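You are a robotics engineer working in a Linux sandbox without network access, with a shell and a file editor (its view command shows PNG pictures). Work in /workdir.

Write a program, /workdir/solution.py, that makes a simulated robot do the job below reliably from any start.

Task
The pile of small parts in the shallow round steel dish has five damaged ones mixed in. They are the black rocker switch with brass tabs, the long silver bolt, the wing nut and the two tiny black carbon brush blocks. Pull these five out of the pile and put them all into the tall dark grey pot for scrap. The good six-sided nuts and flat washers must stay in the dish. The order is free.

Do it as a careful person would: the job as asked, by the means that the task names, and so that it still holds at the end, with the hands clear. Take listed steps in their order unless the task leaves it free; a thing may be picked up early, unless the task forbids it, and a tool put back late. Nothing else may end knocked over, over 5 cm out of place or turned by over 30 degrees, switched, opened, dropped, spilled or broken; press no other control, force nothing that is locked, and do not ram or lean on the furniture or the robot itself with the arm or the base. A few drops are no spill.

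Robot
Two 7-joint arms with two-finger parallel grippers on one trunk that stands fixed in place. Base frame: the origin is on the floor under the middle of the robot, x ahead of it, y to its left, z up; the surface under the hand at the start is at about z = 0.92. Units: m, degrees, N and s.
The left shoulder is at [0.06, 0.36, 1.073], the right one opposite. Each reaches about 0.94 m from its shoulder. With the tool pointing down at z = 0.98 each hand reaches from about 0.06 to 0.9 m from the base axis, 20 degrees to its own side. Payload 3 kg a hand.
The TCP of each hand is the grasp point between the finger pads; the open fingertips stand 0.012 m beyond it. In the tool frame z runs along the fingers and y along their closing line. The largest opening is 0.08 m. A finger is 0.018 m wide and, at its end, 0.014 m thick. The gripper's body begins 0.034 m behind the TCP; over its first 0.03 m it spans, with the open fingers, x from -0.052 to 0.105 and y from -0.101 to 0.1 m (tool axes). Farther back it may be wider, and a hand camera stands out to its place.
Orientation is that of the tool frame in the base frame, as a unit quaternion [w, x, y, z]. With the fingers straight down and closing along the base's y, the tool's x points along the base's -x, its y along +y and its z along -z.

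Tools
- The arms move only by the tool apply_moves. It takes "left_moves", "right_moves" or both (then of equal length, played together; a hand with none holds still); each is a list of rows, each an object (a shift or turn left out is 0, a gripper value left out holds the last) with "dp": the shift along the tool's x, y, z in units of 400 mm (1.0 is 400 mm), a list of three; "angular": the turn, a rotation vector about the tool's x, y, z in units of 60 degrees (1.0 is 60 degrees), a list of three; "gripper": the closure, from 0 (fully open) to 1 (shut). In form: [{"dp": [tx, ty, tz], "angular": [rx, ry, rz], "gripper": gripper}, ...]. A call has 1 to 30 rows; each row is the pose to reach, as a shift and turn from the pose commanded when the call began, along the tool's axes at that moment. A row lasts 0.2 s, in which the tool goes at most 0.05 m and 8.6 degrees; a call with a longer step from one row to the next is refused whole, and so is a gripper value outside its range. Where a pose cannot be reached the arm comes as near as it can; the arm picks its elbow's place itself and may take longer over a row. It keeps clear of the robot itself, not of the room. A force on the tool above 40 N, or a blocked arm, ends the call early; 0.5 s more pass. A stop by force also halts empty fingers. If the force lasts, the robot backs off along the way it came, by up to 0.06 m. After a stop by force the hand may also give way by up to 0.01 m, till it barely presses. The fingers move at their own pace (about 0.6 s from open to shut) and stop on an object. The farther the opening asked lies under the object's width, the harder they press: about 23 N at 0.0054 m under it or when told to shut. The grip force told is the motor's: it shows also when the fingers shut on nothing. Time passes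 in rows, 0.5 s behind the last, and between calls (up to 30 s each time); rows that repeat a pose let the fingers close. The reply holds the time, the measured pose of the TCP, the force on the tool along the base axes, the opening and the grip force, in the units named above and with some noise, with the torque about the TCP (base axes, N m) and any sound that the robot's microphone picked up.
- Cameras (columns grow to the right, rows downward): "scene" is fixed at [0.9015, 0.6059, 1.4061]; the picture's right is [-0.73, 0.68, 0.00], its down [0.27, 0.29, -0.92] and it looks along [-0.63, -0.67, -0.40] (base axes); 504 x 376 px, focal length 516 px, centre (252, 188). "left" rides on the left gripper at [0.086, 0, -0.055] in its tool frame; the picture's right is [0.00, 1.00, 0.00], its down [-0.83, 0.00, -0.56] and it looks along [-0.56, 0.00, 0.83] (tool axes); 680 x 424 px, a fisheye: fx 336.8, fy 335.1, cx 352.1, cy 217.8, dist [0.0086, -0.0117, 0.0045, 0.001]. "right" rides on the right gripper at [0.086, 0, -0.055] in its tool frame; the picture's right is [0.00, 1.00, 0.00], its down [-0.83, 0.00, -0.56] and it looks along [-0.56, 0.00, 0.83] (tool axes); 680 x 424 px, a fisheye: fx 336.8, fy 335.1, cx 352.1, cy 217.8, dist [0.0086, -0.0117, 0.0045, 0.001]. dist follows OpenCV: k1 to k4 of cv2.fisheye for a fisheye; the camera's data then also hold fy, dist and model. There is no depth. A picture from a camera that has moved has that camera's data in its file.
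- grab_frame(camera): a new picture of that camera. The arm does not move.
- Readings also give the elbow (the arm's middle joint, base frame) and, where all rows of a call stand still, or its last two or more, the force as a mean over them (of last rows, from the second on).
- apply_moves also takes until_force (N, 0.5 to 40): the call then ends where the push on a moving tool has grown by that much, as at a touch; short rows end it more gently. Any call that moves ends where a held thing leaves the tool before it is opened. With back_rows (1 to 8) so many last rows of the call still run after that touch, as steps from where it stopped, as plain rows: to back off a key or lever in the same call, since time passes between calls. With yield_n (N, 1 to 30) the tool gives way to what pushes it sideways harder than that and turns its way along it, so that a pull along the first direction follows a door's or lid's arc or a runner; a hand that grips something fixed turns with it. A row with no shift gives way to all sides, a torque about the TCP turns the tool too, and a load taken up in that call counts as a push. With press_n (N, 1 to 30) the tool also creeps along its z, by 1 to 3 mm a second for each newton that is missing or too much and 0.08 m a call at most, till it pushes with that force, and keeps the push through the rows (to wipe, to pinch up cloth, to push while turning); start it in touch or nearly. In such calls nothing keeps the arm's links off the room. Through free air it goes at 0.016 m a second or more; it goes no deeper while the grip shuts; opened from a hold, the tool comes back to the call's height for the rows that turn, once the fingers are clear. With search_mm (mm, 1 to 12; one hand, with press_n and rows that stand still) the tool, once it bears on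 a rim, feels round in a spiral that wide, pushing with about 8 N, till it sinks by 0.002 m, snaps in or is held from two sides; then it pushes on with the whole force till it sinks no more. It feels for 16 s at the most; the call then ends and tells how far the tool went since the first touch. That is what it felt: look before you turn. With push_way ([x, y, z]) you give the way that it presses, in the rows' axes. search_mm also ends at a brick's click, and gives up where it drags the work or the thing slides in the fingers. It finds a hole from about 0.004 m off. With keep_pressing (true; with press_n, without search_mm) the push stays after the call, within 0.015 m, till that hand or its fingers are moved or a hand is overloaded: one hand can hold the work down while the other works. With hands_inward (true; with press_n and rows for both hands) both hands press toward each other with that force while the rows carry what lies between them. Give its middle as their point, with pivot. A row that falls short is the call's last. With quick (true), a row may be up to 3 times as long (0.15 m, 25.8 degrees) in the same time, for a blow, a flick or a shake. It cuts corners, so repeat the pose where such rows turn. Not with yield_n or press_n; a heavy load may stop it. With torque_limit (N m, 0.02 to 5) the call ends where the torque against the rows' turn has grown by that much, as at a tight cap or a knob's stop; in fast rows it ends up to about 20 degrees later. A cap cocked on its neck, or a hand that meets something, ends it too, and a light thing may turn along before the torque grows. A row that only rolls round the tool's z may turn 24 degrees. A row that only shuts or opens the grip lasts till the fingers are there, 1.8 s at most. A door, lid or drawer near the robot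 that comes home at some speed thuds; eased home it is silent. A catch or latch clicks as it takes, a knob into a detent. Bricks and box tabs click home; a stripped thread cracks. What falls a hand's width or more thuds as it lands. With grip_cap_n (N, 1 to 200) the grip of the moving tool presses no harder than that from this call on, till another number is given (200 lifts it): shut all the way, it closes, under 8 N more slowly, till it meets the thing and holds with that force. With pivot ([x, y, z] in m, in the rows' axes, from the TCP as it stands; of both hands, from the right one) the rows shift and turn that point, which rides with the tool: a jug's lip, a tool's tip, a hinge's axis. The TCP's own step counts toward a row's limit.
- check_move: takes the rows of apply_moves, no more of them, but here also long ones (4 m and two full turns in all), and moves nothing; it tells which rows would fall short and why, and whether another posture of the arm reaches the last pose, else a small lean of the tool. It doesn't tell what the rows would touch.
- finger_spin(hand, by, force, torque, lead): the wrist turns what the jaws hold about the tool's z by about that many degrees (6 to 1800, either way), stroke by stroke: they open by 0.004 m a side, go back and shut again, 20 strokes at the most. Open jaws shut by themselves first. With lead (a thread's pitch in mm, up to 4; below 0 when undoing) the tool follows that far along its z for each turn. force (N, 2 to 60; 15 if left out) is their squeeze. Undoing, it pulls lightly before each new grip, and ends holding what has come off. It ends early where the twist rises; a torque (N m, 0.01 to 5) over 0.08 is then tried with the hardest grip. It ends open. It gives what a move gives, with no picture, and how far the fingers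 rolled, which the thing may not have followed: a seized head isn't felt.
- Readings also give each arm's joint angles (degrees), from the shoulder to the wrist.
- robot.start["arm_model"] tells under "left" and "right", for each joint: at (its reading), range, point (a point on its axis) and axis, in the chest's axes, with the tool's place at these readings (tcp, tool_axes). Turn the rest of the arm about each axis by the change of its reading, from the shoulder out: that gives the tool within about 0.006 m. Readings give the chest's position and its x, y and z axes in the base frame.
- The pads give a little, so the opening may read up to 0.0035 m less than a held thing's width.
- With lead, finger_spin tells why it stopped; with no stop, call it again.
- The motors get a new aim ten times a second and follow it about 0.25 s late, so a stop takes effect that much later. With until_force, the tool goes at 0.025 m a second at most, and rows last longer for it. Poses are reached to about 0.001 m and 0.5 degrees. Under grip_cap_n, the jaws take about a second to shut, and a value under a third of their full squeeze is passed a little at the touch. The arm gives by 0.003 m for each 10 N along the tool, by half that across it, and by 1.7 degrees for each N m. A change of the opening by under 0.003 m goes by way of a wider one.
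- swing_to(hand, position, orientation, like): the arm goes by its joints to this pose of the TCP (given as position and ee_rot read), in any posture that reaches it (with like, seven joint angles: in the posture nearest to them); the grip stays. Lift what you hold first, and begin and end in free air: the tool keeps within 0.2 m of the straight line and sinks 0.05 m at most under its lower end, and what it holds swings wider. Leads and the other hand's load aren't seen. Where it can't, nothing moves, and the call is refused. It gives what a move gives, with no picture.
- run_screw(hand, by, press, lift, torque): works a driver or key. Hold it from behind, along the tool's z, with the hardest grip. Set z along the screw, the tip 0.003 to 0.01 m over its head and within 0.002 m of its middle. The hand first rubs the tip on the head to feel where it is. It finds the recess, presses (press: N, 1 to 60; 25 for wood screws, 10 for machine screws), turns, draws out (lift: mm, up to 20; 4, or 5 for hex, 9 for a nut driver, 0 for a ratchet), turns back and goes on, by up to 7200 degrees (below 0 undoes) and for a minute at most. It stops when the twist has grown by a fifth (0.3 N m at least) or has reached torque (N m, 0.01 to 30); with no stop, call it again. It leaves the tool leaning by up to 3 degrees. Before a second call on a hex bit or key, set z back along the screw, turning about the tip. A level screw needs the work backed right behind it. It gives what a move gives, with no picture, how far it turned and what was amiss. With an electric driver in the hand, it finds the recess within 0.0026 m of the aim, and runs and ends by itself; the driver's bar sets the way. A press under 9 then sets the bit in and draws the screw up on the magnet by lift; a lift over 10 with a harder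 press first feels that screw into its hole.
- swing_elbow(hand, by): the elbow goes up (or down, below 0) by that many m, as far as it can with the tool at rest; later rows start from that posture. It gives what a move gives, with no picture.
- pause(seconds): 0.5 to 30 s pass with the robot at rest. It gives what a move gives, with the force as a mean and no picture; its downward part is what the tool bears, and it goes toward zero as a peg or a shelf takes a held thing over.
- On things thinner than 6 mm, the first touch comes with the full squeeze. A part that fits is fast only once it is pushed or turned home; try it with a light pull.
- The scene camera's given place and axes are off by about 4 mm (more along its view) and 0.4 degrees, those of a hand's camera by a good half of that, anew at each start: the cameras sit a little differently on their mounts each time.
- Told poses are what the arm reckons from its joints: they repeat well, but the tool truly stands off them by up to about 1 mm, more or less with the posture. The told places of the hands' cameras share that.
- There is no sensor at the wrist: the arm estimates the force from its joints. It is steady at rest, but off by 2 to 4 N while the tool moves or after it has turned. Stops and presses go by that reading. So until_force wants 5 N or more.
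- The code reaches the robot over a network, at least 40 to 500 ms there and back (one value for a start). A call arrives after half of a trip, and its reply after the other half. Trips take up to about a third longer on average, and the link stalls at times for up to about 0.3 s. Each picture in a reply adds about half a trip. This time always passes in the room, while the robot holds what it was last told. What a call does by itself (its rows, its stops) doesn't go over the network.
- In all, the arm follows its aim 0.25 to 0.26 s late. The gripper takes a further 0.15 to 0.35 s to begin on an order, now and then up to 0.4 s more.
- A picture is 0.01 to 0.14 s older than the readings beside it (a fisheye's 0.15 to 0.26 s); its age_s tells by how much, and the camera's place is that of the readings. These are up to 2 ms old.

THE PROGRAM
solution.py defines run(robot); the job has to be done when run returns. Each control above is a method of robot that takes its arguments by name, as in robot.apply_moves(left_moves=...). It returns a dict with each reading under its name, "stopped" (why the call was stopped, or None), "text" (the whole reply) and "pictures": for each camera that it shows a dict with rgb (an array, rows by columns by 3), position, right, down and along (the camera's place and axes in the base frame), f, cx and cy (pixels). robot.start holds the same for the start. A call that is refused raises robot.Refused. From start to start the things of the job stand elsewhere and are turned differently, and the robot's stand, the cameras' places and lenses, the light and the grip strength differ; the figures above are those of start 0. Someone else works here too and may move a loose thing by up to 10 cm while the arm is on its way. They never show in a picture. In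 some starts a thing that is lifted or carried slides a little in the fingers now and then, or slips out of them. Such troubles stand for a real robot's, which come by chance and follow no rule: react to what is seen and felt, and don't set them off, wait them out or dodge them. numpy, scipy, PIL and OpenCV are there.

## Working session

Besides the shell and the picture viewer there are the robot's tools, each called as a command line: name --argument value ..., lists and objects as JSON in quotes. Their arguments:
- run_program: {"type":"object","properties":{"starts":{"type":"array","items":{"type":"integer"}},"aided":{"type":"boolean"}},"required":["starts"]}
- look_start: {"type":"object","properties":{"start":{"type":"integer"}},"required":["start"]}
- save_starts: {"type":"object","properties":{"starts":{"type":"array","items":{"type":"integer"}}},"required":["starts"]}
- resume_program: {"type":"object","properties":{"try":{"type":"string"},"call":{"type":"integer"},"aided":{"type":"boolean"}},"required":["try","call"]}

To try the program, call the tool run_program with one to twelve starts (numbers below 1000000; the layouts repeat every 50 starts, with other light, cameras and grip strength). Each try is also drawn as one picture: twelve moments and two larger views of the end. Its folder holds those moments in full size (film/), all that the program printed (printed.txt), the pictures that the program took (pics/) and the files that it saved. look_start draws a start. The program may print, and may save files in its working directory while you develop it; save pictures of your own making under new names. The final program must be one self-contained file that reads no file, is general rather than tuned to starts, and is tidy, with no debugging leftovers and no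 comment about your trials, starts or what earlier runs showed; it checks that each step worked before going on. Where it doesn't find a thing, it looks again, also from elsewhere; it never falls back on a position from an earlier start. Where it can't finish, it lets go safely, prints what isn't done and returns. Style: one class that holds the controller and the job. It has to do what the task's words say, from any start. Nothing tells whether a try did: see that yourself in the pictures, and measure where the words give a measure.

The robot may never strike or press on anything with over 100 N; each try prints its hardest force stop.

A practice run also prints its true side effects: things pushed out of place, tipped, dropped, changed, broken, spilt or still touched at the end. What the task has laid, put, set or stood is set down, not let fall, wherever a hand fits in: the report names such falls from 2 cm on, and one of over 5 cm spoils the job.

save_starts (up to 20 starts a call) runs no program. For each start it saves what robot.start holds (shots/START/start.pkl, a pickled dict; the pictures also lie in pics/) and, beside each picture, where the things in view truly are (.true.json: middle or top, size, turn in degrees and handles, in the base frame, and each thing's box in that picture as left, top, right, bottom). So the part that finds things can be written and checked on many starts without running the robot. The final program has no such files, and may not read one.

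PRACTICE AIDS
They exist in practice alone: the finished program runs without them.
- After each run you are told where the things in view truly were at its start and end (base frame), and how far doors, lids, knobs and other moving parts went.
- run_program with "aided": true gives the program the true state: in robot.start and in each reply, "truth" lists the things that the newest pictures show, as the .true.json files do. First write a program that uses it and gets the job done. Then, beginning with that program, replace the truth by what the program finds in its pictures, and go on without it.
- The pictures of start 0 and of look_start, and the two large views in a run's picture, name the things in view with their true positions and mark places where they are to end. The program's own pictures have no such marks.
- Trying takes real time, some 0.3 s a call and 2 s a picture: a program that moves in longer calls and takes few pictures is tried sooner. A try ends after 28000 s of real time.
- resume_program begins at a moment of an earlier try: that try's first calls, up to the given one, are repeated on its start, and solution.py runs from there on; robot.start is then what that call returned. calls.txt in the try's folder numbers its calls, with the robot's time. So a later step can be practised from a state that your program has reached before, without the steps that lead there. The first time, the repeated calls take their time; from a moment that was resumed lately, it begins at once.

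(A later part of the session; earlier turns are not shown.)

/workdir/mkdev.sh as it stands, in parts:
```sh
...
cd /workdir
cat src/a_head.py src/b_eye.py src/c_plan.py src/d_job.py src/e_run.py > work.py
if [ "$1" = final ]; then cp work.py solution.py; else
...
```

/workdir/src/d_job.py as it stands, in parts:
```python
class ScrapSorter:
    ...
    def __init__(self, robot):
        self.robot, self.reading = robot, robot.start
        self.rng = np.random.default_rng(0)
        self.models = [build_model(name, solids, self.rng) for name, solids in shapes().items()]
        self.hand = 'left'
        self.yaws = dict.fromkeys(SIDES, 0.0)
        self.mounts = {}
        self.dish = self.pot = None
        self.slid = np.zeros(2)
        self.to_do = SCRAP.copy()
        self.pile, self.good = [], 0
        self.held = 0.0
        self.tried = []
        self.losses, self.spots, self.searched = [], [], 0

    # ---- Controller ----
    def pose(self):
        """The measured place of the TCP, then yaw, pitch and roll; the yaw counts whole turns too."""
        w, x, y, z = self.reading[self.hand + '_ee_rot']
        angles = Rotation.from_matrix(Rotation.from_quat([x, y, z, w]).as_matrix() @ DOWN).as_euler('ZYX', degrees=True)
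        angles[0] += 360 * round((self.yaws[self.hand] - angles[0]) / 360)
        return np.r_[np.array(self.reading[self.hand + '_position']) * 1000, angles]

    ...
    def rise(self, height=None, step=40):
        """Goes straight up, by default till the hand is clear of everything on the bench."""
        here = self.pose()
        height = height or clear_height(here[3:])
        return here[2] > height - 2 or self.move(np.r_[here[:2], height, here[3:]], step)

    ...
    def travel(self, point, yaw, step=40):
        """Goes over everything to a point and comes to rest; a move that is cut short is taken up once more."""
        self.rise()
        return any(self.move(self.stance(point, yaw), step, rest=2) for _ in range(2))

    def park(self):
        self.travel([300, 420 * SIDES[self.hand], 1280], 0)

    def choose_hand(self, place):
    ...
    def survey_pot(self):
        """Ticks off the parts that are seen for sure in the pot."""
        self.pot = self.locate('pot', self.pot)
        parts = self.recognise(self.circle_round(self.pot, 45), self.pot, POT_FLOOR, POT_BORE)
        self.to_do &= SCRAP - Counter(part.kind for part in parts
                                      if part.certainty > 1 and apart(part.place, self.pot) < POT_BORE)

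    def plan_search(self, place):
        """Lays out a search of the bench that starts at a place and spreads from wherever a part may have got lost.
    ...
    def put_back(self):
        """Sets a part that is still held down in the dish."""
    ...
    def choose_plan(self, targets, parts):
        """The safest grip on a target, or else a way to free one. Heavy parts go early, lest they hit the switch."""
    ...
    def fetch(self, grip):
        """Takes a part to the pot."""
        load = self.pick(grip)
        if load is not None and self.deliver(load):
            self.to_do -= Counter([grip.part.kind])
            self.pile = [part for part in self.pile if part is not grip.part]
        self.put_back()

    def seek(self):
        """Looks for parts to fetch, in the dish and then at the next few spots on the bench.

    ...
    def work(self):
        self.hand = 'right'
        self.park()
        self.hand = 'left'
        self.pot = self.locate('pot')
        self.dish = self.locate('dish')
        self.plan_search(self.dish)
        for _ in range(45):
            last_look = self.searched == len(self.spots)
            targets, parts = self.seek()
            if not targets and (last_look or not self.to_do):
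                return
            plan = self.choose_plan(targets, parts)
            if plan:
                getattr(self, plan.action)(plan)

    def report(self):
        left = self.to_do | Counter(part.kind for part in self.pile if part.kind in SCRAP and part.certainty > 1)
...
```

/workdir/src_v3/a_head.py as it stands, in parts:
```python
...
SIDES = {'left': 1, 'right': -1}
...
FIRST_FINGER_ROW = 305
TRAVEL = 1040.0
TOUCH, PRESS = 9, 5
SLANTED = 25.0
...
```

View /workdir/v/t18.png

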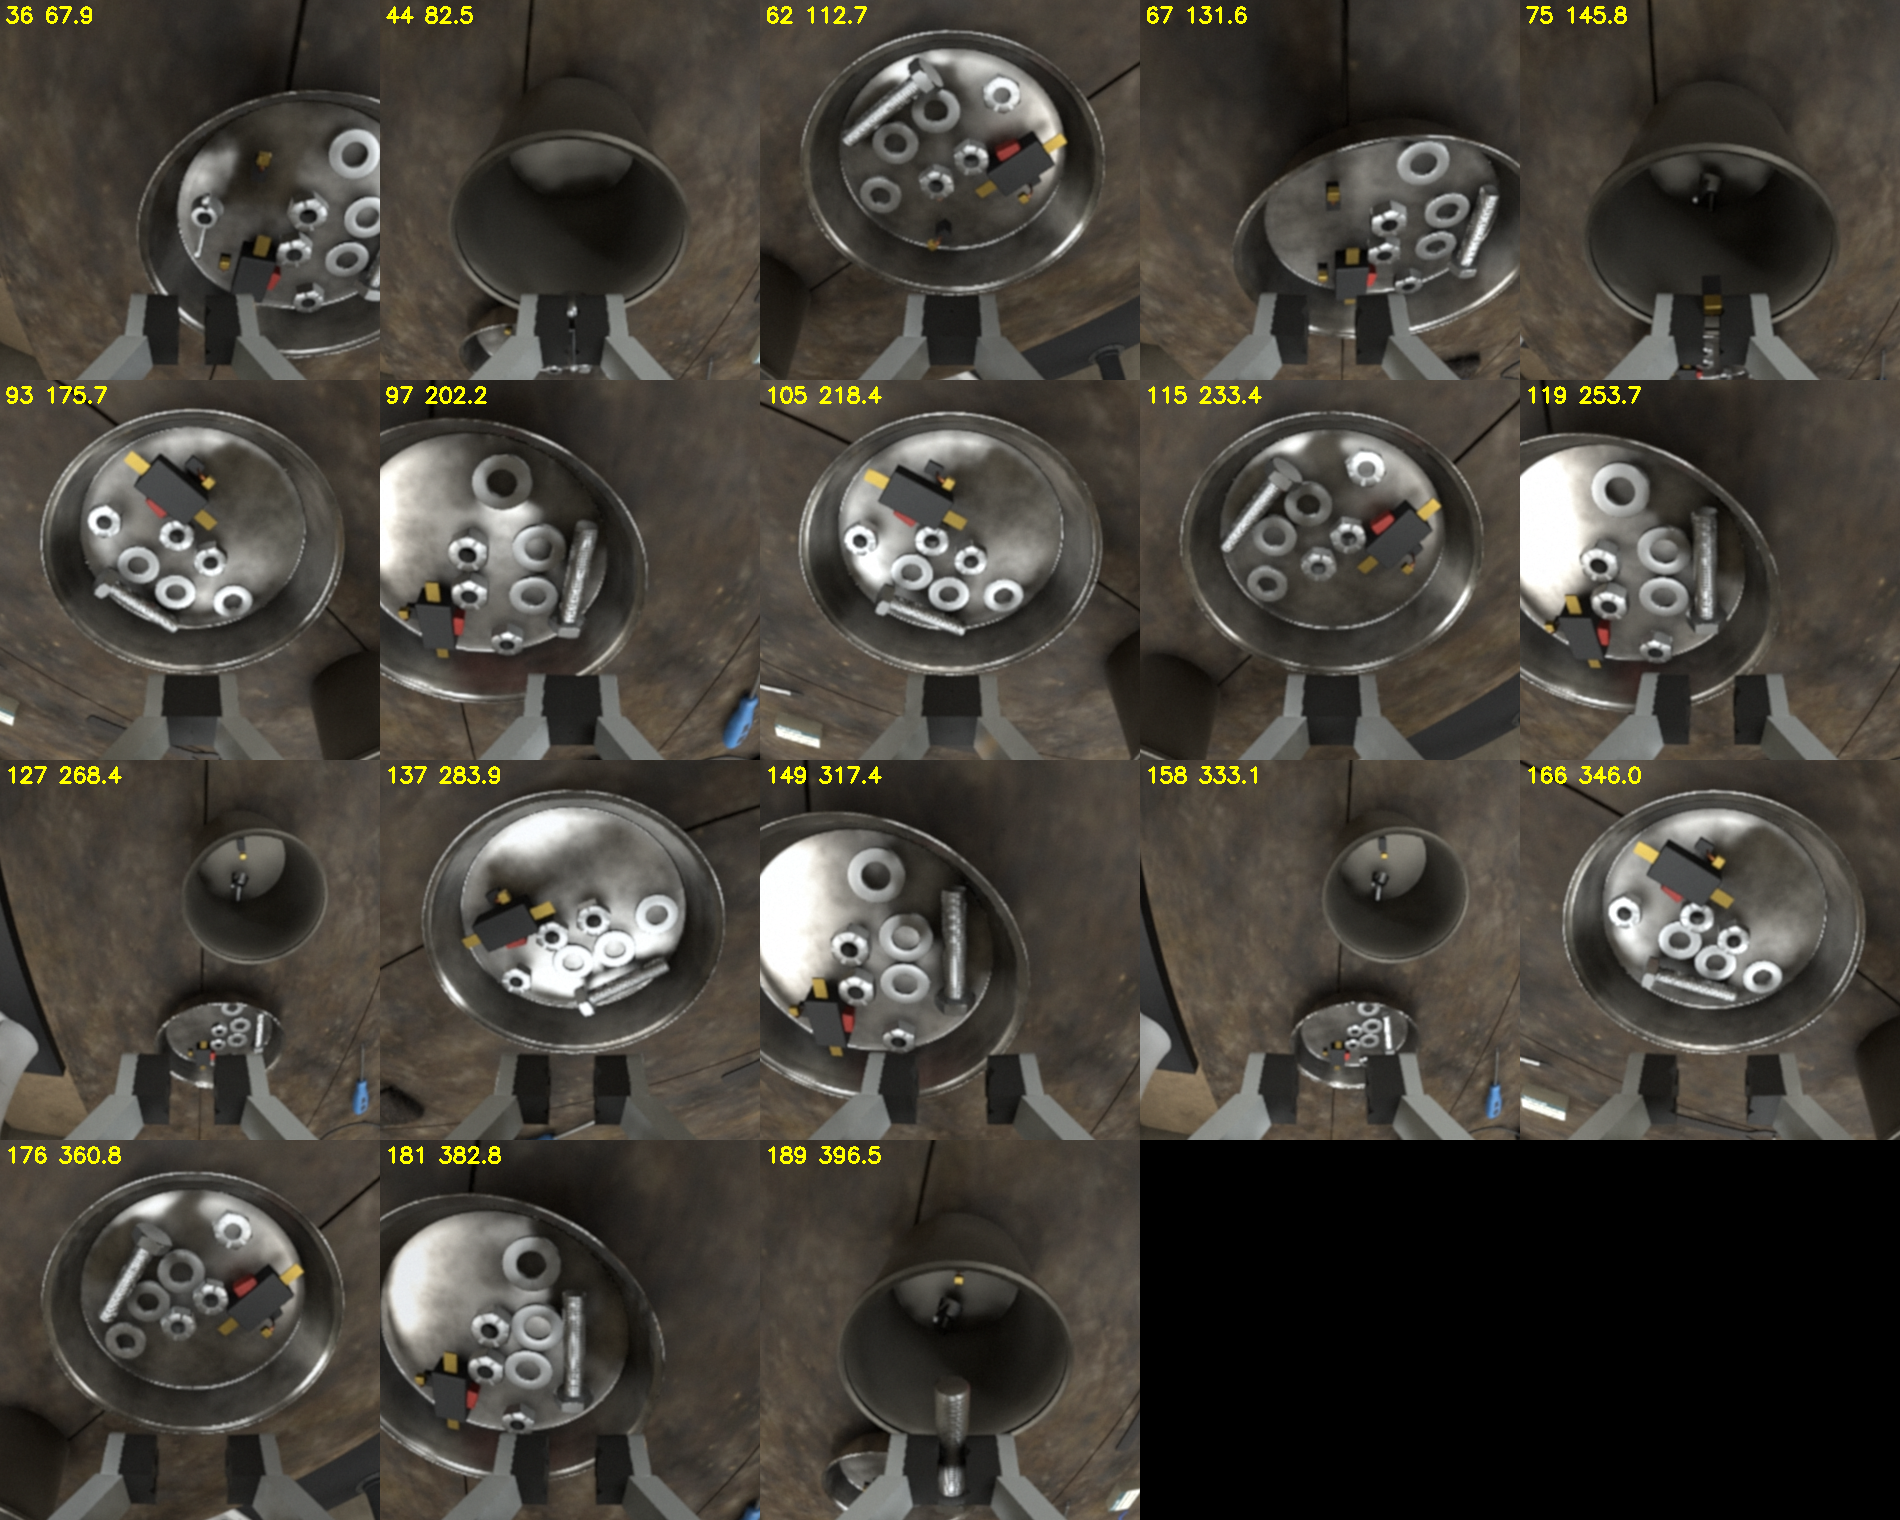

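```bash
cd /workdir; python3 - <<'EOF'
def sub(path, old, new):
    s = open(path).read()
    assert s.count(old) == 1, (path, old, s.count(old))
    open(path, 'w').write(s.replace(old, new))
J = 'src/d_job.py'
sub(J, '''            self.held = 0.0
            self.plan_search(self.pose()[:2])
        return not stopped
''', '''            print('A part has slipped from the fingers.')
            self.held = 0.0
            self.plan_search(self.pose()[:2])
        return not stopped
''')
sub(J, '''            self.pile = [part for part in self.pile if part is not grip.part]
        self.put_back()
''', '''            self.pile = [part for part in self.pile if part is not grip.part]
        else:
            print(f'The {grip.part.kind} did not get to the pot; looking again.')
        self.put_back()
''')
sub(J, '''    def park(self):
        self.travel([300, 420 * SIDES[self.hand], 1280], 0)
''', '''    def park(self):
        self.travel([300, 420 * SIDES[self.hand], CLEAR], 0)
''')
sub(J, '''        """Ticks off the parts that are seen for sure in the pot."""
''', '''        """Makes sure that the pot still stands and ticks off the parts that are seen for sure in it."""
''')
sub(J, '''            if not targets and (last_look or not self.to_do):
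                return
            plan = self.choose_plan(targets, parts)
            if plan:
                getattr(self, plan.action)(plan)
''', '''            if not targets and (last_look or not self.to_do):
                break
            plan = self.choose_plan(targets, parts)
            if plan:
                getattr(self, plan.action)(plan)
        self.survey_pot()
''')
sub(J, '''        self.put_back()
        self.park()
        self.report()
''', '''        self.put_back()
        self.rise(CLEAR)
        self.report()
''')
sub('src/a_head.py', 'TRAVEL = 1040.0\n', 'TRAVEL, CLEAR = 1040.0, 1280.0\n')
EOF
./mkdev.sh final; sed -n '/def circle_round/,/def recognise/p' solution.py
```

```text
1273 solution.py
    def circle_round(self, centre, inset=0):
        """Pictures of a place from six sides; an inset brings the camera nearer to straight above it.

        The first such round of a hand, with one more picture from higher up, also calibrates its camera.
        """
        self.choose_hand(centre)
        higher = [] if self.hand in self.mounts else [self.look_from([*centre, 1120], 0)]
        yaws = easy_yaw(self.hand, centre) + np.linspace(-130, 130, 6) + self.rng.uniform(-10, 10)
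        if abs(yaws[-1] - self.pose()[3]) < abs(yaws[0] - self.pose()[3]):
            yaws = yaws[::-1]
        ahead = np.column_stack([np.cos(np.radians(yaws)), np.sin(np.radians(yaws))])
        pictures = [self.look_from([*(centre + inset * way), TRAVEL], yaw) for way, yaw in zip(ahead, yaws)]
        if higher:
            self.mounts[self.hand] = calibrate(higher + pictures, centre)
        return pictures

    def recognise(self, pictures, centre, level, radius, earlier=()):
```

run_program --starts '[112,113,114,115,116,117,118,119,120,121,122,157]' --aided false

```text
start 112: the program ran to its end; ended at 512 s after 248 calls; force stops 0; side effects: none; picture: runs/024_start112/film.png
truly, at the start (base frame, m): spare switch middle [0.502, -0.13, 0.941], turned 90.0 degrees; steel quench pot middle [0.447, 0.161, 0.968], turned -154.0 degrees; bolt middle [0.569, -0.098, 0.943], turned 88.0 degrees; worn carbon brush middle [0.486, -0.127, 0.941], turned 91.0 degrees; used carbon brush middle [0.492, -0.067, 0.942], turned 90.0 degrees; wing nut middle [0.472, -0.1, 0.944], turned 90.0 degrees; washer middle [0.532, -0.056, 0.935], turned 90.0 degrees; pin spanner middle [0.731, 0.043, 0.924], turned 96.0 degrees; dusting brush middle [0.66, -0.46, 0.928], turned 98.0 degrees; washer middle [0.55, -0.086, 0.935], turned 90.0 degrees; nut middle [0.519, -0.088, 0.938], turned 90.0 degrees; steel parts dish middle [0.52, -0.1, 0.941], turned 90.0 degrees; grinder plug middle [0.81, 0.209, 0.933], turned 110.0 degrees; washer middle [0.55, -0.114, 0.935], turned 90.0 degrees; nut middle [0.519, -0.112, 0.938], turned 90.0 degrees; nut middle [0.538, -0.145, 0.938], turned 90.0 degrees
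truly, at the end (base frame, m): spare switch middle [0.445, 0.173, 0.937], turned 166.0 degrees; steel quench pot middle [0.447, 0.161, 0.968], turned -154.0 degrees; bolt middle [0.461, 0.169, 0.932], turned 107.0 degrees; worn carbon brush middle [0.45, 0.138, 0.927], turned -88.0 degrees; used carbon brush middle [0.481, 0.161, 0.93], turned -60.0 degrees; wing nut middle [0.435, 0.141, 0.93], turned 85.0 degrees; spare switch rocker middle [0.443, 0.162, 0.936], turned to -10.0 degrees (shut -10.0, open 10.0); washer middle [0.531, -0.056, 0.935], turned 90.0 degrees; nut middle [0.518, -0.088, 0.938], turned 90.0 degrees
truly, parts that move: top right small parts cabinet drawer slides from 0 (shut) to 125 (open) mm: 0 at the start, 0 to 0 on the way, 0 at the end; middle right small parts cabinet drawer slides from 0 (shut) to 125 (open) mm: 0 at the start, 0 to 0 on the way, 0 at the end; top middle small parts cabinet drawer slides from 0 (shut) to 125 (open) mm: 0 at the start, 0 to 0 on the way, 0 at the end; spare switch rocker turns from -10 (shut) to 10 (open) degrees: -10 at the start, -10 to -10 on the way, -10 at the end; bottom right small parts cabinet drawer slides from 0 (shut) to 125 (open) mm: 0 at the start, 0 to 0 on the way, 0 at the end; brush box flap turns from 0 (shut) to 130 (open) degrees: -0 at the start, -0 to -0 on the way, -0 at the end
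The wing nut did not get to the pot; looking again.
Done: the five damaged parts are in the pot, the nuts and washers in the dish.

start 113: the program ran to its end; ended at 504 s after 226 calls; force stops 0; side effects: none; picture: runs/024_start113/film.png
truly, at the start (base frame, m): spare switch middle [0.502, -0.08, 0.941], turned 90.0 degrees; steel quench pot middle [0.377, 0.088, 0.968], turned -12.0 degrees; bolt middle [0.569, -0.048, 0.943], turned 88.0 degrees; worn carbon brush middle [0.486, -0.077, 0.941], turned 91.0 degrees; used carbon brush middle [0.492, -0.017, 0.942], turned 90.0 degrees; wing nut middle [0.472, -0.05, 0.944], turned 90.0 degrees; dusting brush middle [0.66, -0.41, 0.928], turned 98.0 degrees; steel flat bar middle [0.59, -0.51, 0.924], turned 90.0 degrees; nut middle [0.538, -0.095, 0.938], turned 90.0 degrees; spare switch rocker middle [0.512, -0.081, 0.941], turned to -10.0 degrees (shut -10.0, open 10.0); top right small parts cabinet drawer middle [0.4, -0.644, 1.089], slid to 0.0 (shut 0.0, open 0.125); flat screwdriver middle [0.758, -0.183, 0.93], turned -70.0 degrees; washer middle [0.55, -0.064, 0.935], turned 90.0 degrees; nut middle [0.519, -0.062, 0.938], turned 90.0 degrees; steel parts dish middle [0.52, -0.05, 0.941], turned 90.0 degrees; nut middle [0.519, -0.038, 0.938], turned 90.0 degrees
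truly, at the end (base frame, m): spare switch middle [0.373, 0.078, 0.933], turned 78.0 degrees; steel quench pot middle [0.377, 0.088, 0.968], turned -12.0 degrees; bolt middle [0.364, 0.102, 0.93], turned 63.0 degrees; worn carbon brush middle [0.348, 0.094, 0.927], turned -1.0 degrees; used carbon brush middle [0.402, 0.097, 0.927], turned -7.0 degrees; wing nut middle [0.393, 0.082, 0.934], turned 114.0 degrees; spare switch rocker middle [0.383, 0.076, 0.936], turned to -10.0 degrees (shut -10.0, open 10.0); washer middle [0.532, -0.006, 0.935], turned 90.0 degrees; nut middle [0.519, -0.038, 0.938], turned 90.0 degrees; steel parts dish middle [0.52, -0.05, 0.941], turned 90.0 degrees; nut middle [0.52, -0.062, 0.938], turned 92.0 degrees; washer middle [0.543, -0.035, 0.935], turned 93.0 degrees; washer middle [0.541, -0.06, 0.935], turned 86.0 degrees; nut middle [0.538, -0.095, 0.938], turned 90.0 degrees
truly, parts that move: spare switch rocker turns from -10 (shut) to 10 (open) degrees: -10 at the start, -10 to -10 on the way, -10 at the end; top right small parts cabinet drawer slides from 0 (shut) to 125 (open) mm: 0 at the start, 0 to 0 on the way, 0 at the end; middle right small parts cabinet drawer slides from 0 (shut) to 125 (open) mm: 0 at the start, 0 to 0 on the way, 0 at the end; bottom right small parts cabinet drawer slides from 0 (shut) to 125 (open) mm: 0 at the start, 0 to 0 on the way, 0 at the end; middle middle small parts cabinet drawer slides from 0 (shut) to 125 (open) mm: 0 at the start, 0 to 0 on the way, 0 at the end; brush box flap turns from 0 (shut) to 130 (open) degrees: -0 at the start, -0 to -0 on the way, -0 at the end
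Done: the five damaged parts are in the pot, the nuts and washers in the dish.

start 114: the program ran to its end; ended at 496 s after 259 calls; force stops 0; side effects: none; picture: runs/024_start114/film.png
truly, at the start (base frame, m): spare switch middle [0.452, -0.13, 0.941], turned 90.0 degrees; steel quench pot middle [0.572, 0.164, 0.968], turned 148.0 degrees; bolt middle [0.519, -0.098, 0.943], turned 88.0 degrees; worn carbon brush middle [0.436, -0.127, 0.941], turned 91.0 degrees; used carbon brush middle [0.442, -0.067, 0.942], turned 90.0 degrees; wing nut middle [0.422, -0.1, 0.944], turned 90.0 degrees; nut middle [0.488, -0.145, 0.938], turned 90.0 degrees; spare switch rocker middle [0.462, -0.131, 0.941], turned to -10.0 degrees (shut -10.0, open 10.0); washer middle [0.482, -0.056, 0.935], turned 90.0 degrees; washer middle [0.5, -0.114, 0.935], turned 90.0 degrees; nut middle [0.469, -0.112, 0.938], turned 90.0 degrees; nut middle [0.469, -0.088, 0.938], turned 90.0 degrees; washer middle [0.5, -0.086, 0.935], turned 90.0 degrees; dusting brush middle [0.61, -0.46, 0.928], turned 98.0 degrees; steel parts dish middle [0.47, -0.1, 0.941], turned 90.0 degrees
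truly, at the end (base frame, m): spare switch middle [0.573, 0.161, 0.935], turned 68.0 degrees; steel quench pot middle [0.572, 0.164, 0.968], turned 148.0 degrees; bolt middle [0.56, 0.173, 0.93], turned 47.0 degrees; worn carbon brush middle [0.553, 0.161, 0.936], turned 43.0 degrees; used carbon brush middle [0.545, 0.18, 0.927], turned -31.0 degrees; wing nut middle [0.584, 0.151, 0.934], turned 70.0 degrees; spare switch rocker middle [0.581, 0.158, 0.942], turned to -10.0 degrees (shut -10.0, open 10.0); grinder plug middle [0.76, 0.209, 0.933], turned 110.0 degrees; pin spanner middle [0.681, 0.043, 0.924], turned 96.0 degrees; combination pliers handle middle [0.747, 0.316, 0.929], turned to 0.0 degrees (shut 0.0, open 32.0); combination pliers middle [0.732, 0.343, 0.929], turned -2.0 degrees; insulating tape middle [0.75, 0.42, 0.929], turned 90.0 degrees; diagonal pliers middle [0.876, 0.204, 0.929], turned 81.0 degrees; washer middle [0.482, -0.056, 0.935], turned 90.0 degrees
truly, parts that move: spare switch rocker turns from -10 (shut) to 10 (open) degrees: -10 at the start, -10 to -10 on the way, -10 at the end; top right small parts cabinet drawer slides from 0 (shut) to 125 (open) mm: 0 at the start, 0 to 0 on the way, 0 at the end; middle right small parts cabinet drawer slides from 0 (shut) to 125 (open) mm: 0 at the start, 0 to 0 on the way, 0 at the end; top middle small parts cabinet drawer slides from 0 (shut) to 125 (open) mm: 0 at the start, 0 to 0 on the way, 0 at the end; bottom right small parts cabinet drawer slides from 0 (shut) to 125 (open) mm: 0 at the start, 0 to 0 on the way, 0 at the end; combination pliers handle turns from 0 (shut) to 32 (open) degrees: 0 at the start, 0 to 0 on the way, 0 at the end; brush box flap turns from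 0 (shut) to 130 (open) degrees: -0 at the start, -0 to -0 on the way, -0 at the end; diagonal pliers handle turns from 0 (shut) to 32 (open) degrees: 0 at the start, 0 to 0 on the way, 0 at the end
A part has slipped from the fingers.
The bolt did not get to the pot; looking again.
Done: the five damaged parts are in the pot, the nuts and washers in the dish.

start 115: the program ran to its end; ended at 456 s after 227 calls; force stops 0; side effects: none; picture: runs/024_start115/film.png
truly, at the start (base frame, m): spare switch middle [0.452, -0.08, 0.941], turned 90.0 degrees; steel quench pot middle [0.374, 0.146, 0.968], turned 44.0 degrees; bolt middle [0.519, -0.048, 0.943], turned 88.0 degrees; worn carbon brush middle [0.436, -0.077, 0.941], turned 91.0 degrees; used carbon brush middle [0.442, -0.017, 0.942], turned 90.0 degrees; wing nut middle [0.422, -0.05, 0.944], turned 90.0 degrees; dusting brush middle [0.61, -0.41, 0.928], turned 98.0 degrees; nut middle [0.488, -0.095, 0.938], turned 90.0 degrees; steel flat bar middle [0.54, -0.51, 0.924], turned 90.0 degrees; flat screwdriver middle [0.708, -0.183, 0.93], turned -70.0 degrees; spare switch rocker middle [0.462, -0.081, 0.941], turned to -10.0 degrees (shut -10.0, open 10.0); washer middle [0.5, -0.064, 0.935], turned 90.0 degrees; nut middle [0.469, -0.062, 0.938], turned 90.0 degrees; washer middle [0.482, -0.006, 0.935], turned 90.0 degrees; steel parts dish middle [0.47, -0.05, 0.941], turned 90.0 degrees; pin spanner middle [0.681, 0.093, 0.924], turned 96.0 degrees
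truly, at the end (base frame, m): spare switch middle [0.398, 0.147, 0.931], turned 96.0 degrees; steel quench pot middle [0.374, 0.146, 0.968], turned 43.0 degrees; bolt middle [0.372, 0.156, 0.933], turned 80.0 degrees; worn carbon brush middle [0.386, 0.178, 0.934], turned 113.0 degrees; used carbon brush middle [0.36, 0.173, 0.93], turned 178.0 degrees; wing nut middle [0.375, 0.125, 0.93], turned 52.0 degrees; spare switch rocker middle [0.388, 0.146, 0.931], turned to -10.0 degrees (shut -10.0, open 10.0); washer middle [0.482, -0.006, 0.935], turned 90.0 degrees; nut middle [0.469, -0.038, 0.938], turned 90.0 degrees; washer middle [0.493, -0.035, 0.935], turned 93.0 degrees; steel parts dish middle [0.47, -0.05, 0.941], turned 90.0 degrees; nut middle [0.469, -0.062, 0.938], turned 90.0 degrees; steel flat bar middle [0.54, -0.51, 0.924], turned 90.0 degrees; washer middle [0.49, -0.06, 0.935], turned 85.0 degrees
truly, parts that move: spare switch rocker turns from -10 (shut) to 10 (open) degrees: -10 at the start, -10 to -10 on the way, -10 at the end; top right small parts cabinet drawer slides from 0 (shut) to 125 (open) mm: 0 at the start, 0 to 0 on the way, 0 at the end; middle right small parts cabinet drawer slides from 0 (shut) to 125 (open) mm: 0 at the start, 0 to 0 on the way, 0 at the end; bottom right small parts cabinet drawer slides from 0 (shut) to 125 (open) mm: 0 at the start, 0 to 0 on the way, 0 at the end; middle middle small parts cabinet drawer slides from 0 (shut) to 125 (open) mm: 0 at the start, 0 to 0 on the way, 0 at the end; brush box flap turns from 0 (shut) to 130 (open) degrees: -0 at the start, -0 to -0 on the way, -0 at the end
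Done: the five damaged parts are in the pot, the nuts and washers in the dish.

start 116: the program ran to its end; ended at 484 s after 225 calls; force stops 0; side effects: none; picture: runs/024_start116/film.png
truly, at the start (base frame, m): spare switch middle [0.452, -0.08, 0.941], turned 90.0 degrees; steel quench pot middle [0.532, 0.159, 0.968], turned 115.0 degrees; bolt middle [0.519, -0.048, 0.943], turned 88.0 degrees; worn carbon brush middle [0.436, -0.076, 0.941], turned 91.0 degrees; used carbon brush middle [0.442, -0.017, 0.942], turned 90.0 degrees; wing nut middle [0.422, -0.05, 0.944], turned 90.0 degrees; nut middle [0.488, -0.095, 0.938], turned 90.0 degrees; spare switch rocker middle [0.463, -0.08, 0.941], turned to -10.0 degrees (shut -10.0, open 10.0); nut middle [0.469, -0.062, 0.938], turned 90.0 degrees; washer middle [0.5, -0.064, 0.935], turned 90.0 degrees; washer middle [0.482, -0.006, 0.935], turned 90.0 degrees; steel parts dish middle [0.47, -0.05, 0.941], turned 90.0 degrees; nut middle [0.469, -0.038, 0.938], turned 90.0 degrees; washer middle [0.5, -0.036, 0.935], turned 90.0 degrees; pin spanner middle [0.681, 0.093, 0.924], turned 96.0 degrees; flat screwdriver middle [0.709, -0.183, 0.93], turned -70.0 degrees
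truly, at the end (base frame, m): spare switch middle [0.558, 0.157, 0.931], turned 82.0 degrees; steel quench pot middle [0.532, 0.16, 0.968], turned 114.0 degrees; bolt middle [0.517, 0.167, 0.934], turned 78.0 degrees; worn carbon brush middle [0.533, 0.154, 0.931], turned 90.0 degrees; used carbon brush middle [0.511, 0.159, 0.927], turned -48.0 degrees; wing nut middle [0.53, 0.167, 0.934], turned 78.0 degrees; spare switch rocker middle [0.547, 0.158, 0.931], turned to -10.0 degrees (shut -10.0, open 10.0); pin spanner middle [0.681, 0.093, 0.924], turned 96.0 degrees; grinder plug middle [0.76, 0.259, 0.933], turned 110.0 degrees; washer middle [0.482, -0.006, 0.935], turned 90.0 degrees; washer middle [0.494, -0.035, 0.935], turned 93.0 degrees; nut middle [0.469, -0.038, 0.938], turned 90.0 degrees; combination pliers handle middle [0.747, 0.366, 0.929], turned to 0.0 degrees (shut 0.0, open 32.0); steel parts dish middle [0.47, -0.05, 0.941], turned 90.0 degrees; washer middle [0.491, -0.06, 0.935], turned 87.0 degrees; nut middle [0.47, -0.062, 0.938], turned 96.0 degrees
truly, parts that move: spare switch rocker turns from -10 (shut) to 10 (open) degrees: -10 at the start, -10 to -10 on the way, -10 at the end; middle right small parts cabinet drawer slides from 0 (shut) to 125 (open) mm: 0 at the start, 0 to 0 on the way, 0 at the end; bottom right small parts cabinet drawer slides from 0 (shut) to 125 (open) mm: 0 at the start, 0 to 0 on the way, 0 at the end; middle middle small parts cabinet drawer slides from 0 (shut) to 125 (open) mm: 0 at the start, 0 to 0 on the way, 0 at the end; brush box flap turns from 0 (shut) to 130 (open) degrees: -0 at the start, -0 to -0 on the way, -0 at the end; combination pliers handle turns from 0 (shut) to 32 (open)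 degrees: 0 at the start, 0 to 0 on the way, 0 at the end
Done: the five damaged parts are in the pot, the nuts and washers in the dish.

start 117: the program ran to its end; ended at 434 s after 227 calls; force stops 0; side effects: none; picture: runs/024_start117/film.png
truly, at the start (base frame, m): spare switch middle [0.452, -0.13, 0.941], turned 90.0 degrees; steel quench pot middle [0.462, 0.201, 0.968], turned 20.0 degrees; bolt middle [0.519, -0.098, 0.943], turned 88.0 degrees; worn carbon brush middle [0.436, -0.127, 0.941], turned 91.0 degrees; used carbon brush middle [0.442, -0.067, 0.942], turned 90.0 degrees; wing nut middle [0.422, -0.1, 0.944], turned 90.0 degrees; washer middle [0.482, -0.056, 0.935], turned 90.0 degrees; nut middle [0.488, -0.145, 0.938], turned 90.0 degrees; nut middle [0.469, -0.088, 0.938], turned 90.0 degrees; washer middle [0.5, -0.086, 0.935], turned 90.0 degrees; spare switch rocker middle [0.462, -0.131, 0.941], turned to -10.0 degrees (shut -10.0, open 10.0); steel parts dish middle [0.47, -0.1, 0.941], turned 90.0 degrees; washer middle [0.5, -0.114, 0.935], turned 90.0 degrees; nut middle [0.469, -0.112, 0.938], turned 90.0 degrees; flat screwdriver middle [0.708, -0.233, 0.93], turned -70.0 degrees; pin spanner middle [0.681, 0.043, 0.924], turned 96.0 degrees
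truly, at the end (base frame, m): spare switch middle [0.458, 0.188, 0.937], turned 49.0 degrees; steel quench pot middle [0.462, 0.201, 0.968], turned 20.0 degrees; bolt middle [0.473, 0.21, 0.93], turned 114.0 degrees; worn carbon brush middle [0.435, 0.183, 0.927], turned 159.0 degrees; used carbon brush middle [0.483, 0.222, 0.931], turned 2.0 degrees; wing nut middle [0.443, 0.21, 0.929], turned 70.0 degrees; spare switch rocker middle [0.466, 0.181, 0.937], turned to -10.0 degrees (shut -10.0, open 10.0); grinder plug middle [0.76, 0.209, 0.933], turned 110.0 degrees; combination pliers handle middle [0.747, 0.316, 0.929], turned to 0.0 degrees (shut 0.0, open 32.0)
truly, parts that move: spare switch rocker turns from -10 (shut) to 10 (open) degrees: -10 at the start, -10 to -10 on the way, -10 at the end; top right small parts cabinet drawer slides from 0 (shut) to 125 (open) mm: 0 at the start, 0 to 0 on the way, 0 at the end; middle right small parts cabinet drawer slides from 0 (shut) to 125 (open) mm: 0 at the start, 0 to 0 on the way, 0 at the end; bottom right small parts cabinet drawer slides from 0 (shut) to 125 (open) mm: 0 at the start, 0 to 0 on the way, 0 at the end; combination pliers handle turns from 0 (shut) to 32 (open) degrees: 0 at the start, 0 to 0 on the way, 0 at the end; brush box flap turns from 0 (shut) to 130 (open) degrees: -0 at the start, -0 to -0 on the way, -0 at the end
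Done: the five damaged parts are in the pot, the nuts and washers in the dish.

start 118: the program ran to its end; ended at 512 s after 258 calls; force stops 0; side effects: none; picture: runs/024_start118/film.png
truly, at the start (base frame, m): spare switch middle [0.452, -0.08, 0.941], turned 90.0 degrees; steel quench pot middle [0.621, 0.252, 0.968], turned 178.0 degrees; bolt middle [0.519, -0.048, 0.943], turned 88.0 degrees; worn carbon brush middle [0.436, -0.077, 0.941], turned 91.0 degrees; used carbon brush middle [0.442, -0.017, 0.942], turned 90.0 degrees; wing nut middle [0.422, -0.05, 0.944], turned 90.0 degrees; nut middle [0.488, -0.095, 0.938], turned 90.0 degrees; spare switch rocker middle [0.462, -0.081, 0.941], turned to -10.0 degrees (shut -10.0, open 10.0); nut middle [0.469, -0.062, 0.938], turned 90.0 degrees; washer middle [0.5, -0.064, 0.935], turned 90.0 degrees; nut middle [0.469, -0.038, 0.938], turned 90.0 degrees; steel parts dish middle [0.47, -0.05, 0.941], turned 90.0 degrees; washer middle [0.5, -0.036, 0.935], turned 90.0 degrees; washer middle [0.482, -0.006, 0.935], turned 90.0 degrees; flat screwdriver middle [0.708, -0.183, 0.93], turned -70.0 degrees; dusting brush middle [0.61, -0.41, 0.928], turned 98.0 degrees
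truly, at the end (base frame, m): spare switch middle [0.642, 0.238, 0.953], turned 57.0 degrees; steel quench pot middle [0.621, 0.252, 0.968], turned 178.0 degrees; bolt middle [0.624, 0.261, 0.937], turned 104.0 degrees; worn carbon brush middle [0.637, 0.266, 0.929], turned -81.0 degrees; wing nut middle [0.618, 0.253, 0.935], turned 61.0 degrees; grinder plug middle [0.76, 0.259, 0.933], turned 110.0 degrees; combination pliers handle middle [0.747, 0.366, 0.929], turned to 0.0 degrees (shut 0.0, open 32.0); combination pliers middle [0.732, 0.393, 0.929], turned -2.0 degrees; insulating tape middle [0.75, 0.47, 0.929], turned 90.0 degrees; pin spanner middle [0.681, 0.093, 0.924], turned 96.0 degrees; diagonal pliers middle [0.876, 0.254, 0.929], turned 81.0 degrees; steel flat bar middle [0.54, -0.51, 0.924], turned 90.0 degrees; diagonal pliers handle middle [0.906, 0.263, 0.929], turned to 0.0 degrees (shut 0.0, open 32.0)
truly, parts that move: spare switch rocker turns from -10 (shut) to 10 (open) degrees: -10 at the start, -10 to -10 on the way, -10 at the end; middle right small parts cabinet drawer slides from 0 (shut) to 125 (open) mm: 0 at the start, 0 to 0 on the way, 0 at the end; bottom right small parts cabinet drawer slides from 0 (shut) to 125 (open) mm: 0 at the start, 0 to 0 on the way, 0 at the end; combination pliers handle turns from 0 (shut) to 32 (open) degrees: 0 at the start, 0 to 0 on the way, 0 at the end; diagonal pliers handle turns from 0 (shut) to 32 (open) degrees: 0 at the start, 0 to 0 on the way, 0 at the end; brush box flap turns from 0 (shut) to 130 (open) degrees: -0 at the start, -0 to -0 on the way, -0 at the end
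A part has slipped from the fingers.
The bolt did not get to the pot; looking again.
Done: the five damaged parts are in the pot, the nuts and washers in the dish.

start 119: the program ran to its end; ended at 506 s after 225 calls; force stops 0; side effects: none; picture: runs/024_start119/film.png
truly, at the start (base frame, m): spare switch middle [0.502, -0.08, 0.941], turned 90.0 degrees; steel quench pot middle [0.407, 0.265, 0.968], turned 71.0 degrees; bolt middle [0.569, -0.048, 0.943], turned 88.0 degrees; worn carbon brush middle [0.486, -0.077, 0.941], turned 91.0 degrees; used carbon brush middle [0.492, -0.017, 0.942], turned 90.0 degrees; wing nut middle [0.472, -0.05, 0.944], turned 90.0 degrees; nut middle [0.538, -0.095, 0.938], turned 90.0 degrees; spare switch rocker middle [0.512, -0.081, 0.941], turned to -10.0 degrees (shut -10.0, open 10.0); nut middle [0.519, -0.062, 0.938], turned 90.0 degrees; washer middle [0.55, -0.064, 0.935], turned 90.0 degrees; washer middle [0.532, -0.006, 0.935], turned 90.0 degrees; steel parts dish middle [0.52, -0.05, 0.941], turned 90.0 degrees; nut middle [0.519, -0.038, 0.938], turned 90.0 degrees; washer middle [0.55, -0.036, 0.935], turned 90.0 degrees
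truly, at the end (base frame, m): spare switch middle [0.404, 0.27, 0.936], turned 96.0 degrees; steel quench pot middle [0.407, 0.265, 0.968], turned 71.0 degrees; bolt middle [0.423, 0.268, 0.933], turned 79.0 degrees; worn carbon brush middle [0.435, 0.271, 0.927], turned -90.0 degrees; used carbon brush middle [0.4, 0.295, 0.929], turned 43.0 degrees; wing nut middle [0.389, 0.263, 0.935], turned 50.0 degrees; spare switch rocker middle [0.413, 0.271, 0.93], turned to -9.9 degrees (shut -10.0, open 10.0)
truly, parts that move: spare switch rocker turns from -10 (shut) to 10 (open) degrees: -10 at the start, -10 to -9.9 on the way, -9.9 at the end; top right small parts cabinet drawer slides from 0 (shut) to 125 (open) mm: 0 at the start, 0 to 0 on the way, 0 at the end; middle right small parts cabinet drawer slides from 0 (shut) to 125 (open) mm: 0 at the start, 0 to 0 on the way, 0 at the end; top middle small parts cabinet drawer slides from 0 (shut) to 125 (open) mm: 0 at the start, 0 to 0 on the way, 0 at the end; bottom right small parts cabinet drawer slides from 0 (shut) to 125 (open) mm: 0 at the start, 0 to 0 on the way, 0 at the end; brush box flap turns from 0 (shut) to 130 (open) degrees: -0 at the start, -0 to -0 on the way, -0 at the end; combination pliers handle turns from 0 (shut) to 32 (open) degrees: 0 at the start, 0 to 0 on the way, 0 at the end
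Done: the five damaged parts are in the pot, the nuts and washers in the dish.

start 120: the program ran to its end; ended at 449 s after 225 calls; force stops 0; side effects: none; picture: runs/024_start120/film.png
truly, at the start (base frame, m): spare switch middle [0.452, -0.08, 0.941], turned 90.0 degrees; steel quench pot middle [0.299, 0.258, 0.968], turned -135.0 degrees; bolt middle [0.519, -0.048, 0.943], turned 88.0 degrees; worn carbon brush middle [0.436, -0.076, 0.941], turned 91.0 degrees; used carbon brush middle [0.442, -0.017, 0.942], turned 90.0 degrees; wing nut middle [0.422, -0.05, 0.944], turned 90.0 degrees; nut middle [0.488, -0.095, 0.938], turned 90.0 degrees; spare switch rocker middle [0.463, -0.08, 0.941], turned to -10.0 degrees (shut -10.0, open 10.0); washer middle [0.5, -0.064, 0.935], turned 90.0 degrees; nut middle [0.469, -0.062, 0.938], turned 90.0 degrees; steel parts dish middle [0.47, -0.05, 0.941], turned 90.0 degrees; washer middle [0.5, -0.036, 0.935], turned 90.0 degrees; nut middle [0.469, -0.038, 0.938], turned 90.0 degrees; flat screwdriver middle [0.709, -0.183, 0.93], turned -70.0 degrees; dusting brush middle [0.61, -0.41, 0.928], turned 98.0 degrees; washer middle [0.482, -0.006, 0.935], turned 90.0 degrees
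truly, at the end (base frame, m): spare switch middle [0.3, 0.245, 0.948], turned 90.0 degrees; steel quench pot middle [0.299, 0.258, 0.968], turned -135.0 degrees; bolt middle [0.29, 0.267, 0.932], turned 84.0 degrees; worn carbon brush middle [0.304, 0.286, 0.927], turned -158.0 degrees; used carbon brush middle [0.326, 0.269, 0.927], turned -62.0 degrees; spare switch rocker middle [0.311, 0.244, 0.947], turned to -10.0 degrees (shut -10.0, open 10.0); steel flat bar middle [0.54, -0.51, 0.924], turned 90.0 degrees
truly, parts that move: spare switch rocker turns from -10 (shut) to 10 (open) degrees: -10 at the start, -10 to -10 on the way, -10 at the end; middle right small parts cabinet drawer slides from 0 (shut) to 125 (open) mm: 0 at the start, 0 to 0 on the way, 0 at the end; bottom right small parts cabinet drawer slides from 0 (shut) to 125 (open) mm: 0 at the start, 0 to 0 on the way, 0 at the end; middle middle small parts cabinet drawer slides from 0 (shut) to 125 (open) mm: 0 at the start, 0 to 0 on the way, 0 at the end; combination pliers handle turns from 0 (shut) to 32 (open) degrees: 0 at the start, 0 to 0 on the way, 0 at the end; brush box flap turns from 0 (shut) to 130 (open) degrees: -0 at the start, -0 to -0 on the way, -0 at the end
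Done: the five damaged parts are in the pot, the nuts and washers in the dish.

start 121: the program ran to its end; ended at 448 s after 226 calls; force stops 0; side effects: none; picture: runs/024_start121/film.png
truly, at the start (base frame, m): spare switch middle [0.452, -0.13, 0.941], turned 90.0 degrees; steel quench pot middle [0.297, 0.072, 0.968], turned -67.0 degrees; bolt middle [0.519, -0.098, 0.943], turned 88.0 degrees; worn carbon brush middle [0.436, -0.126, 0.941], turned 91.0 degrees; used carbon brush middle [0.442, -0.067, 0.942], turned 90.0 degrees; wing nut middle [0.422, -0.1, 0.944], turned 90.0 degrees; nut middle [0.488, -0.145, 0.938], turned 90.0 degrees; nut middle [0.469, -0.112, 0.938], turned 90.0 degrees; washer middle [0.5, -0.114, 0.935], turned 90.0 degrees; steel parts dish middle [0.47, -0.1, 0.941], turned 90.0 degrees; nut middle [0.469, -0.088, 0.938], turned 90.0 degrees; washer middle [0.5, -0.086, 0.935], turned 90.0 degrees; dusting brush middle [0.61, -0.46, 0.928], turned 98.0 degrees; washer middle [0.482, -0.056, 0.935], turned 90.0 degrees; top right small parts cabinet drawer middle [0.35, -0.694, 1.089], slid to 0.0 (shut 0.0, open 0.125); steel flat bar middle [0.54, -0.56, 0.924], turned 90.0 degrees
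truly, at the end (base frame, m): spare switch middle [0.295, 0.067, 0.935], turned 78.0 degrees; steel quench pot middle [0.297, 0.072, 0.968], turned -67.0 degrees; bolt middle [0.278, 0.083, 0.93], turned 69.0 degrees; worn carbon brush middle [0.274, 0.067, 0.939], turned 107.0 degrees; used carbon brush middle [0.314, 0.047, 0.927], turned 70.0 degrees; wing nut middle [0.306, 0.057, 0.934], turned 73.0 degrees; top right small parts cabinet drawer middle [0.35, -0.694, 1.089], slid to 0.0 (shut 0.0, open 0.125); spare switch rocker middle [0.302, 0.065, 0.942], turned to -10.0 degrees (shut -10.0, open 10.0); middle right small parts cabinet drawer middle [0.35, -0.694, 1.018], slid to 0.0 (shut 0.0, open 0.125); washer middle [0.482, -0.056, 0.935], turned 90.0 degrees; nut middle [0.469, -0.088, 0.938], turned 90.0 degrees; top middle small parts cabinet drawer middle [0.35, -0.79, 1.089], slid to 0.0 (shut 0.0, open 0.125); washer middle [0.493, -0.085, 0.935], turned 91.0 degrees; steel parts dish middle [0.47, -0.1, 0.941], turned 90.0 degrees; nut middle [0.469, -0.112, 0.938], turned 90.0 degrees; washer middle [0.492, -0.111, 0.935], turned 89.0 degrees
truly, parts that move: top right small parts cabinet drawer slides from 0 (shut) to 125 (open) mm: 0 at the start, 0 to 0 on the way, 0 at the end; middle right small parts cabinet drawer slides from 0 (shut) to 125 (open) mm: 0 at the start, 0 to 0 on the way, 0 at the end; top middle small parts cabinet drawer slides from 0 (shut) to 125 (open) mm: 0 at the start, 0 to 0 on the way, 0 at the end; bottom right small parts cabinet drawer slides from 0 (shut) to 125 (open) mm: 0 at the start, 0 to 0 on the way, 0 at the end; brush box flap turns from 0 (shut) to 130 (open) degrees: -0 at the start, -0 to -0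 on the way, -0 at the end; spare switch rocker turns from -10 (shut) to 10 (open) degrees: -10 at the start, -10 to -10 on the way, -10 at the end
Done: the five damaged parts are in the pot, the nuts and washers in the dish.

start 122: the program ran to its end; ended at 420 s after 228 calls; force stops 0; side effects: none; picture: runs/024_start122/film.png
truly, at the start (base frame, m): spare switch middle [0.452, -0.08, 0.941], turned 90.0 degrees; steel quench pot middle [0.329, 0.131, 0.968], turned 127.0 degrees; bolt middle [0.519, -0.048, 0.943], turned 88.0 degrees; worn carbon brush middle [0.436, -0.076, 0.941], turned 91.0 degrees; used carbon brush middle [0.442, -0.017, 0.942], turned 90.0 degrees; wing nut middle [0.422, -0.05, 0.944], turned 90.0 degrees; dusting brush middle [0.61, -0.41, 0.928], turned 98.0 degrees; washer middle [0.482, -0.006, 0.935], turned 90.0 degrees; nut middle [0.488, -0.095, 0.938], turned 90.0 degrees; flat screwdriver middle [0.709, -0.183, 0.93], turned -70.0 degrees; spare switch rocker middle [0.463, -0.08, 0.941], turned to -10.0 degrees (shut -10.0, open 10.0); nut middle [0.469, -0.038, 0.938], turned 90.0 degrees; washer middle [0.5, -0.036, 0.935], turned 90.0 degrees; washer middle [0.5, -0.064, 0.935], turned 90.0 degrees; steel flat bar middle [0.54, -0.51, 0.924], turned 90.0 degrees; nut middle [0.469, -0.062, 0.938], turned 90.0 degrees
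truly, at the end (base frame, m): spare switch middle [0.34, 0.132, 0.941], turned 54.0 degrees; steel quench pot middle [0.329, 0.131, 0.968], turned 127.0 degrees; bolt middle [0.324, 0.123, 0.938], turned 83.0 degrees; worn carbon brush middle [0.299, 0.123, 0.927], turned 90.0 degrees; used carbon brush middle [0.351, 0.148, 0.927], turned 173.0 degrees; wing nut middle [0.326, 0.122, 0.933], turned 145.0 degrees; washer middle [0.482, -0.006, 0.935], turned 90.0 degrees; nut middle [0.469, -0.038, 0.938], turned 90.0 degrees; washer middle [0.494, -0.037, 0.935], turned 88.0 degrees; steel parts dish middle [0.47, -0.05, 0.941], turned 90.0 degrees; nut middle [0.469, -0.062, 0.938], turned 90.0 degrees; washer middle [0.499, -0.064, 0.935], turned 90.0 degrees; steel flat bar middle [0.54, -0.51, 0.924], turned 90.0 degrees; nut middle [0.488, -0.095, 0.938], turned 90.0 degrees
truly, parts that move: spare switch rocker turns from -10 (shut) to 10 (open) degrees: -10 at the start, -10 to -10 on the way, -10 at the end; top right small parts cabinet drawer slides from 0 (shut) to 125 (open) mm: 0 at the start, 0 to 0 on the way, 0 at the end; middle right small parts cabinet drawer slides from 0 (shut) to 125 (open) mm: 0 at the start, 0 to 0 on the way, 0 at the end; top middle small parts cabinet drawer slides from 0 (shut) to 125 (open) mm: 0 at the start, 0 to 0 on the way, 0 at the end; bottom right small parts cabinet drawer slides from 0 (shut) to 125 (open) mm: 0 at the start, 0 to 0 on the way, 0 at the end; middle middle small parts cabinet drawer slides from 0 (shut) to 125 (open) mm: 0 at the start, 0 to 0 on the way, 0 at the end; brush box flap turns from 0 (shut) to 130 (open) degrees: -0 at the start, -0 to -0 on the way, -0 at the end
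Done: the five damaged parts are in the pot, the nuts and washers in the dish.

start 157: the program ran to its end; ended at 470 s after 242 calls; force stops 0; side effects: none; picture: runs/024_start157/film.png
truly, at the start (base frame, m): spare switch middle [0.602, -0.23, 0.941], turned 90.0 degrees; steel quench pot middle [0.666, 0.18, 0.968], turned -92.0 degrees; bolt middle [0.669, -0.198, 0.943], turned 88.0 degrees; used carbon brush middle [0.592, -0.167, 0.942], turned 90.0 degrees; wing nut middle [0.572, -0.2, 0.944], turned 90.0 degrees; spare switch rocker middle [0.613, -0.23, 0.941], turned to -10.0 degrees (shut -10.0, open 10.0); nut middle [0.638, -0.245, 0.938], turned 90.0 degrees; nut middle [0.619, -0.212, 0.938], turned 90.0 degrees; nut middle [0.619, -0.188, 0.938], turned 90.0 degrees; steel parts dish middle [0.62, -0.2, 0.941], turned 90.0 degrees; washer middle [0.65, -0.214, 0.935], turned 90.0 degrees
truly, at the end (base frame, m): spare switch middle [0.682, 0.177, 0.941], turned -151.0 degrees; steel quench pot middle [0.666, 0.18, 0.968], turned -92.0 degrees; bolt middle [0.667, 0.157, 0.952], turned -108.0 degrees; worn carbon brush middle [0.669, 0.211, 0.927], turned 22.0 degrees; used carbon brush middle [0.657, 0.189, 0.927], turned 37.0 degrees; wing nut middle [0.679, 0.184, 0.93], turned 67.0 degrees; spare switch rocker middle [0.68, 0.186, 0.946], turned to -10.0 degrees (shut -10.0, open 10.0); combination pliers handle middle [0.897, 0.216, 0.929], turned to 0.0 degrees (shut 0.0, open 32.0); combination pliers middle [0.882, 0.244, 0.929], turned -2.0 degrees
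truly, parts that move: spare switch rocker turns from -10 (shut) to 10 (open) degrees: -10 at the start, -10 to -10 on the way, -10 at the end; combination pliers handle turns from 0 (shut) to 32 (open) degrees: 0 at the start, 0 to 0 on the way, 0 at the end; diagonal pliers handle turns from 0 (shut) to 32 (open) degrees: 0 at the start, 0 to 0 on the way, 0 at the end; brush box flap turns from 0 (shut) to 130 (open) degrees: -0 at the start, -0 to -0 on the way, -0 at the end
Done: the five damaged parts are in the pot, the nuts and washers in the dish.
```

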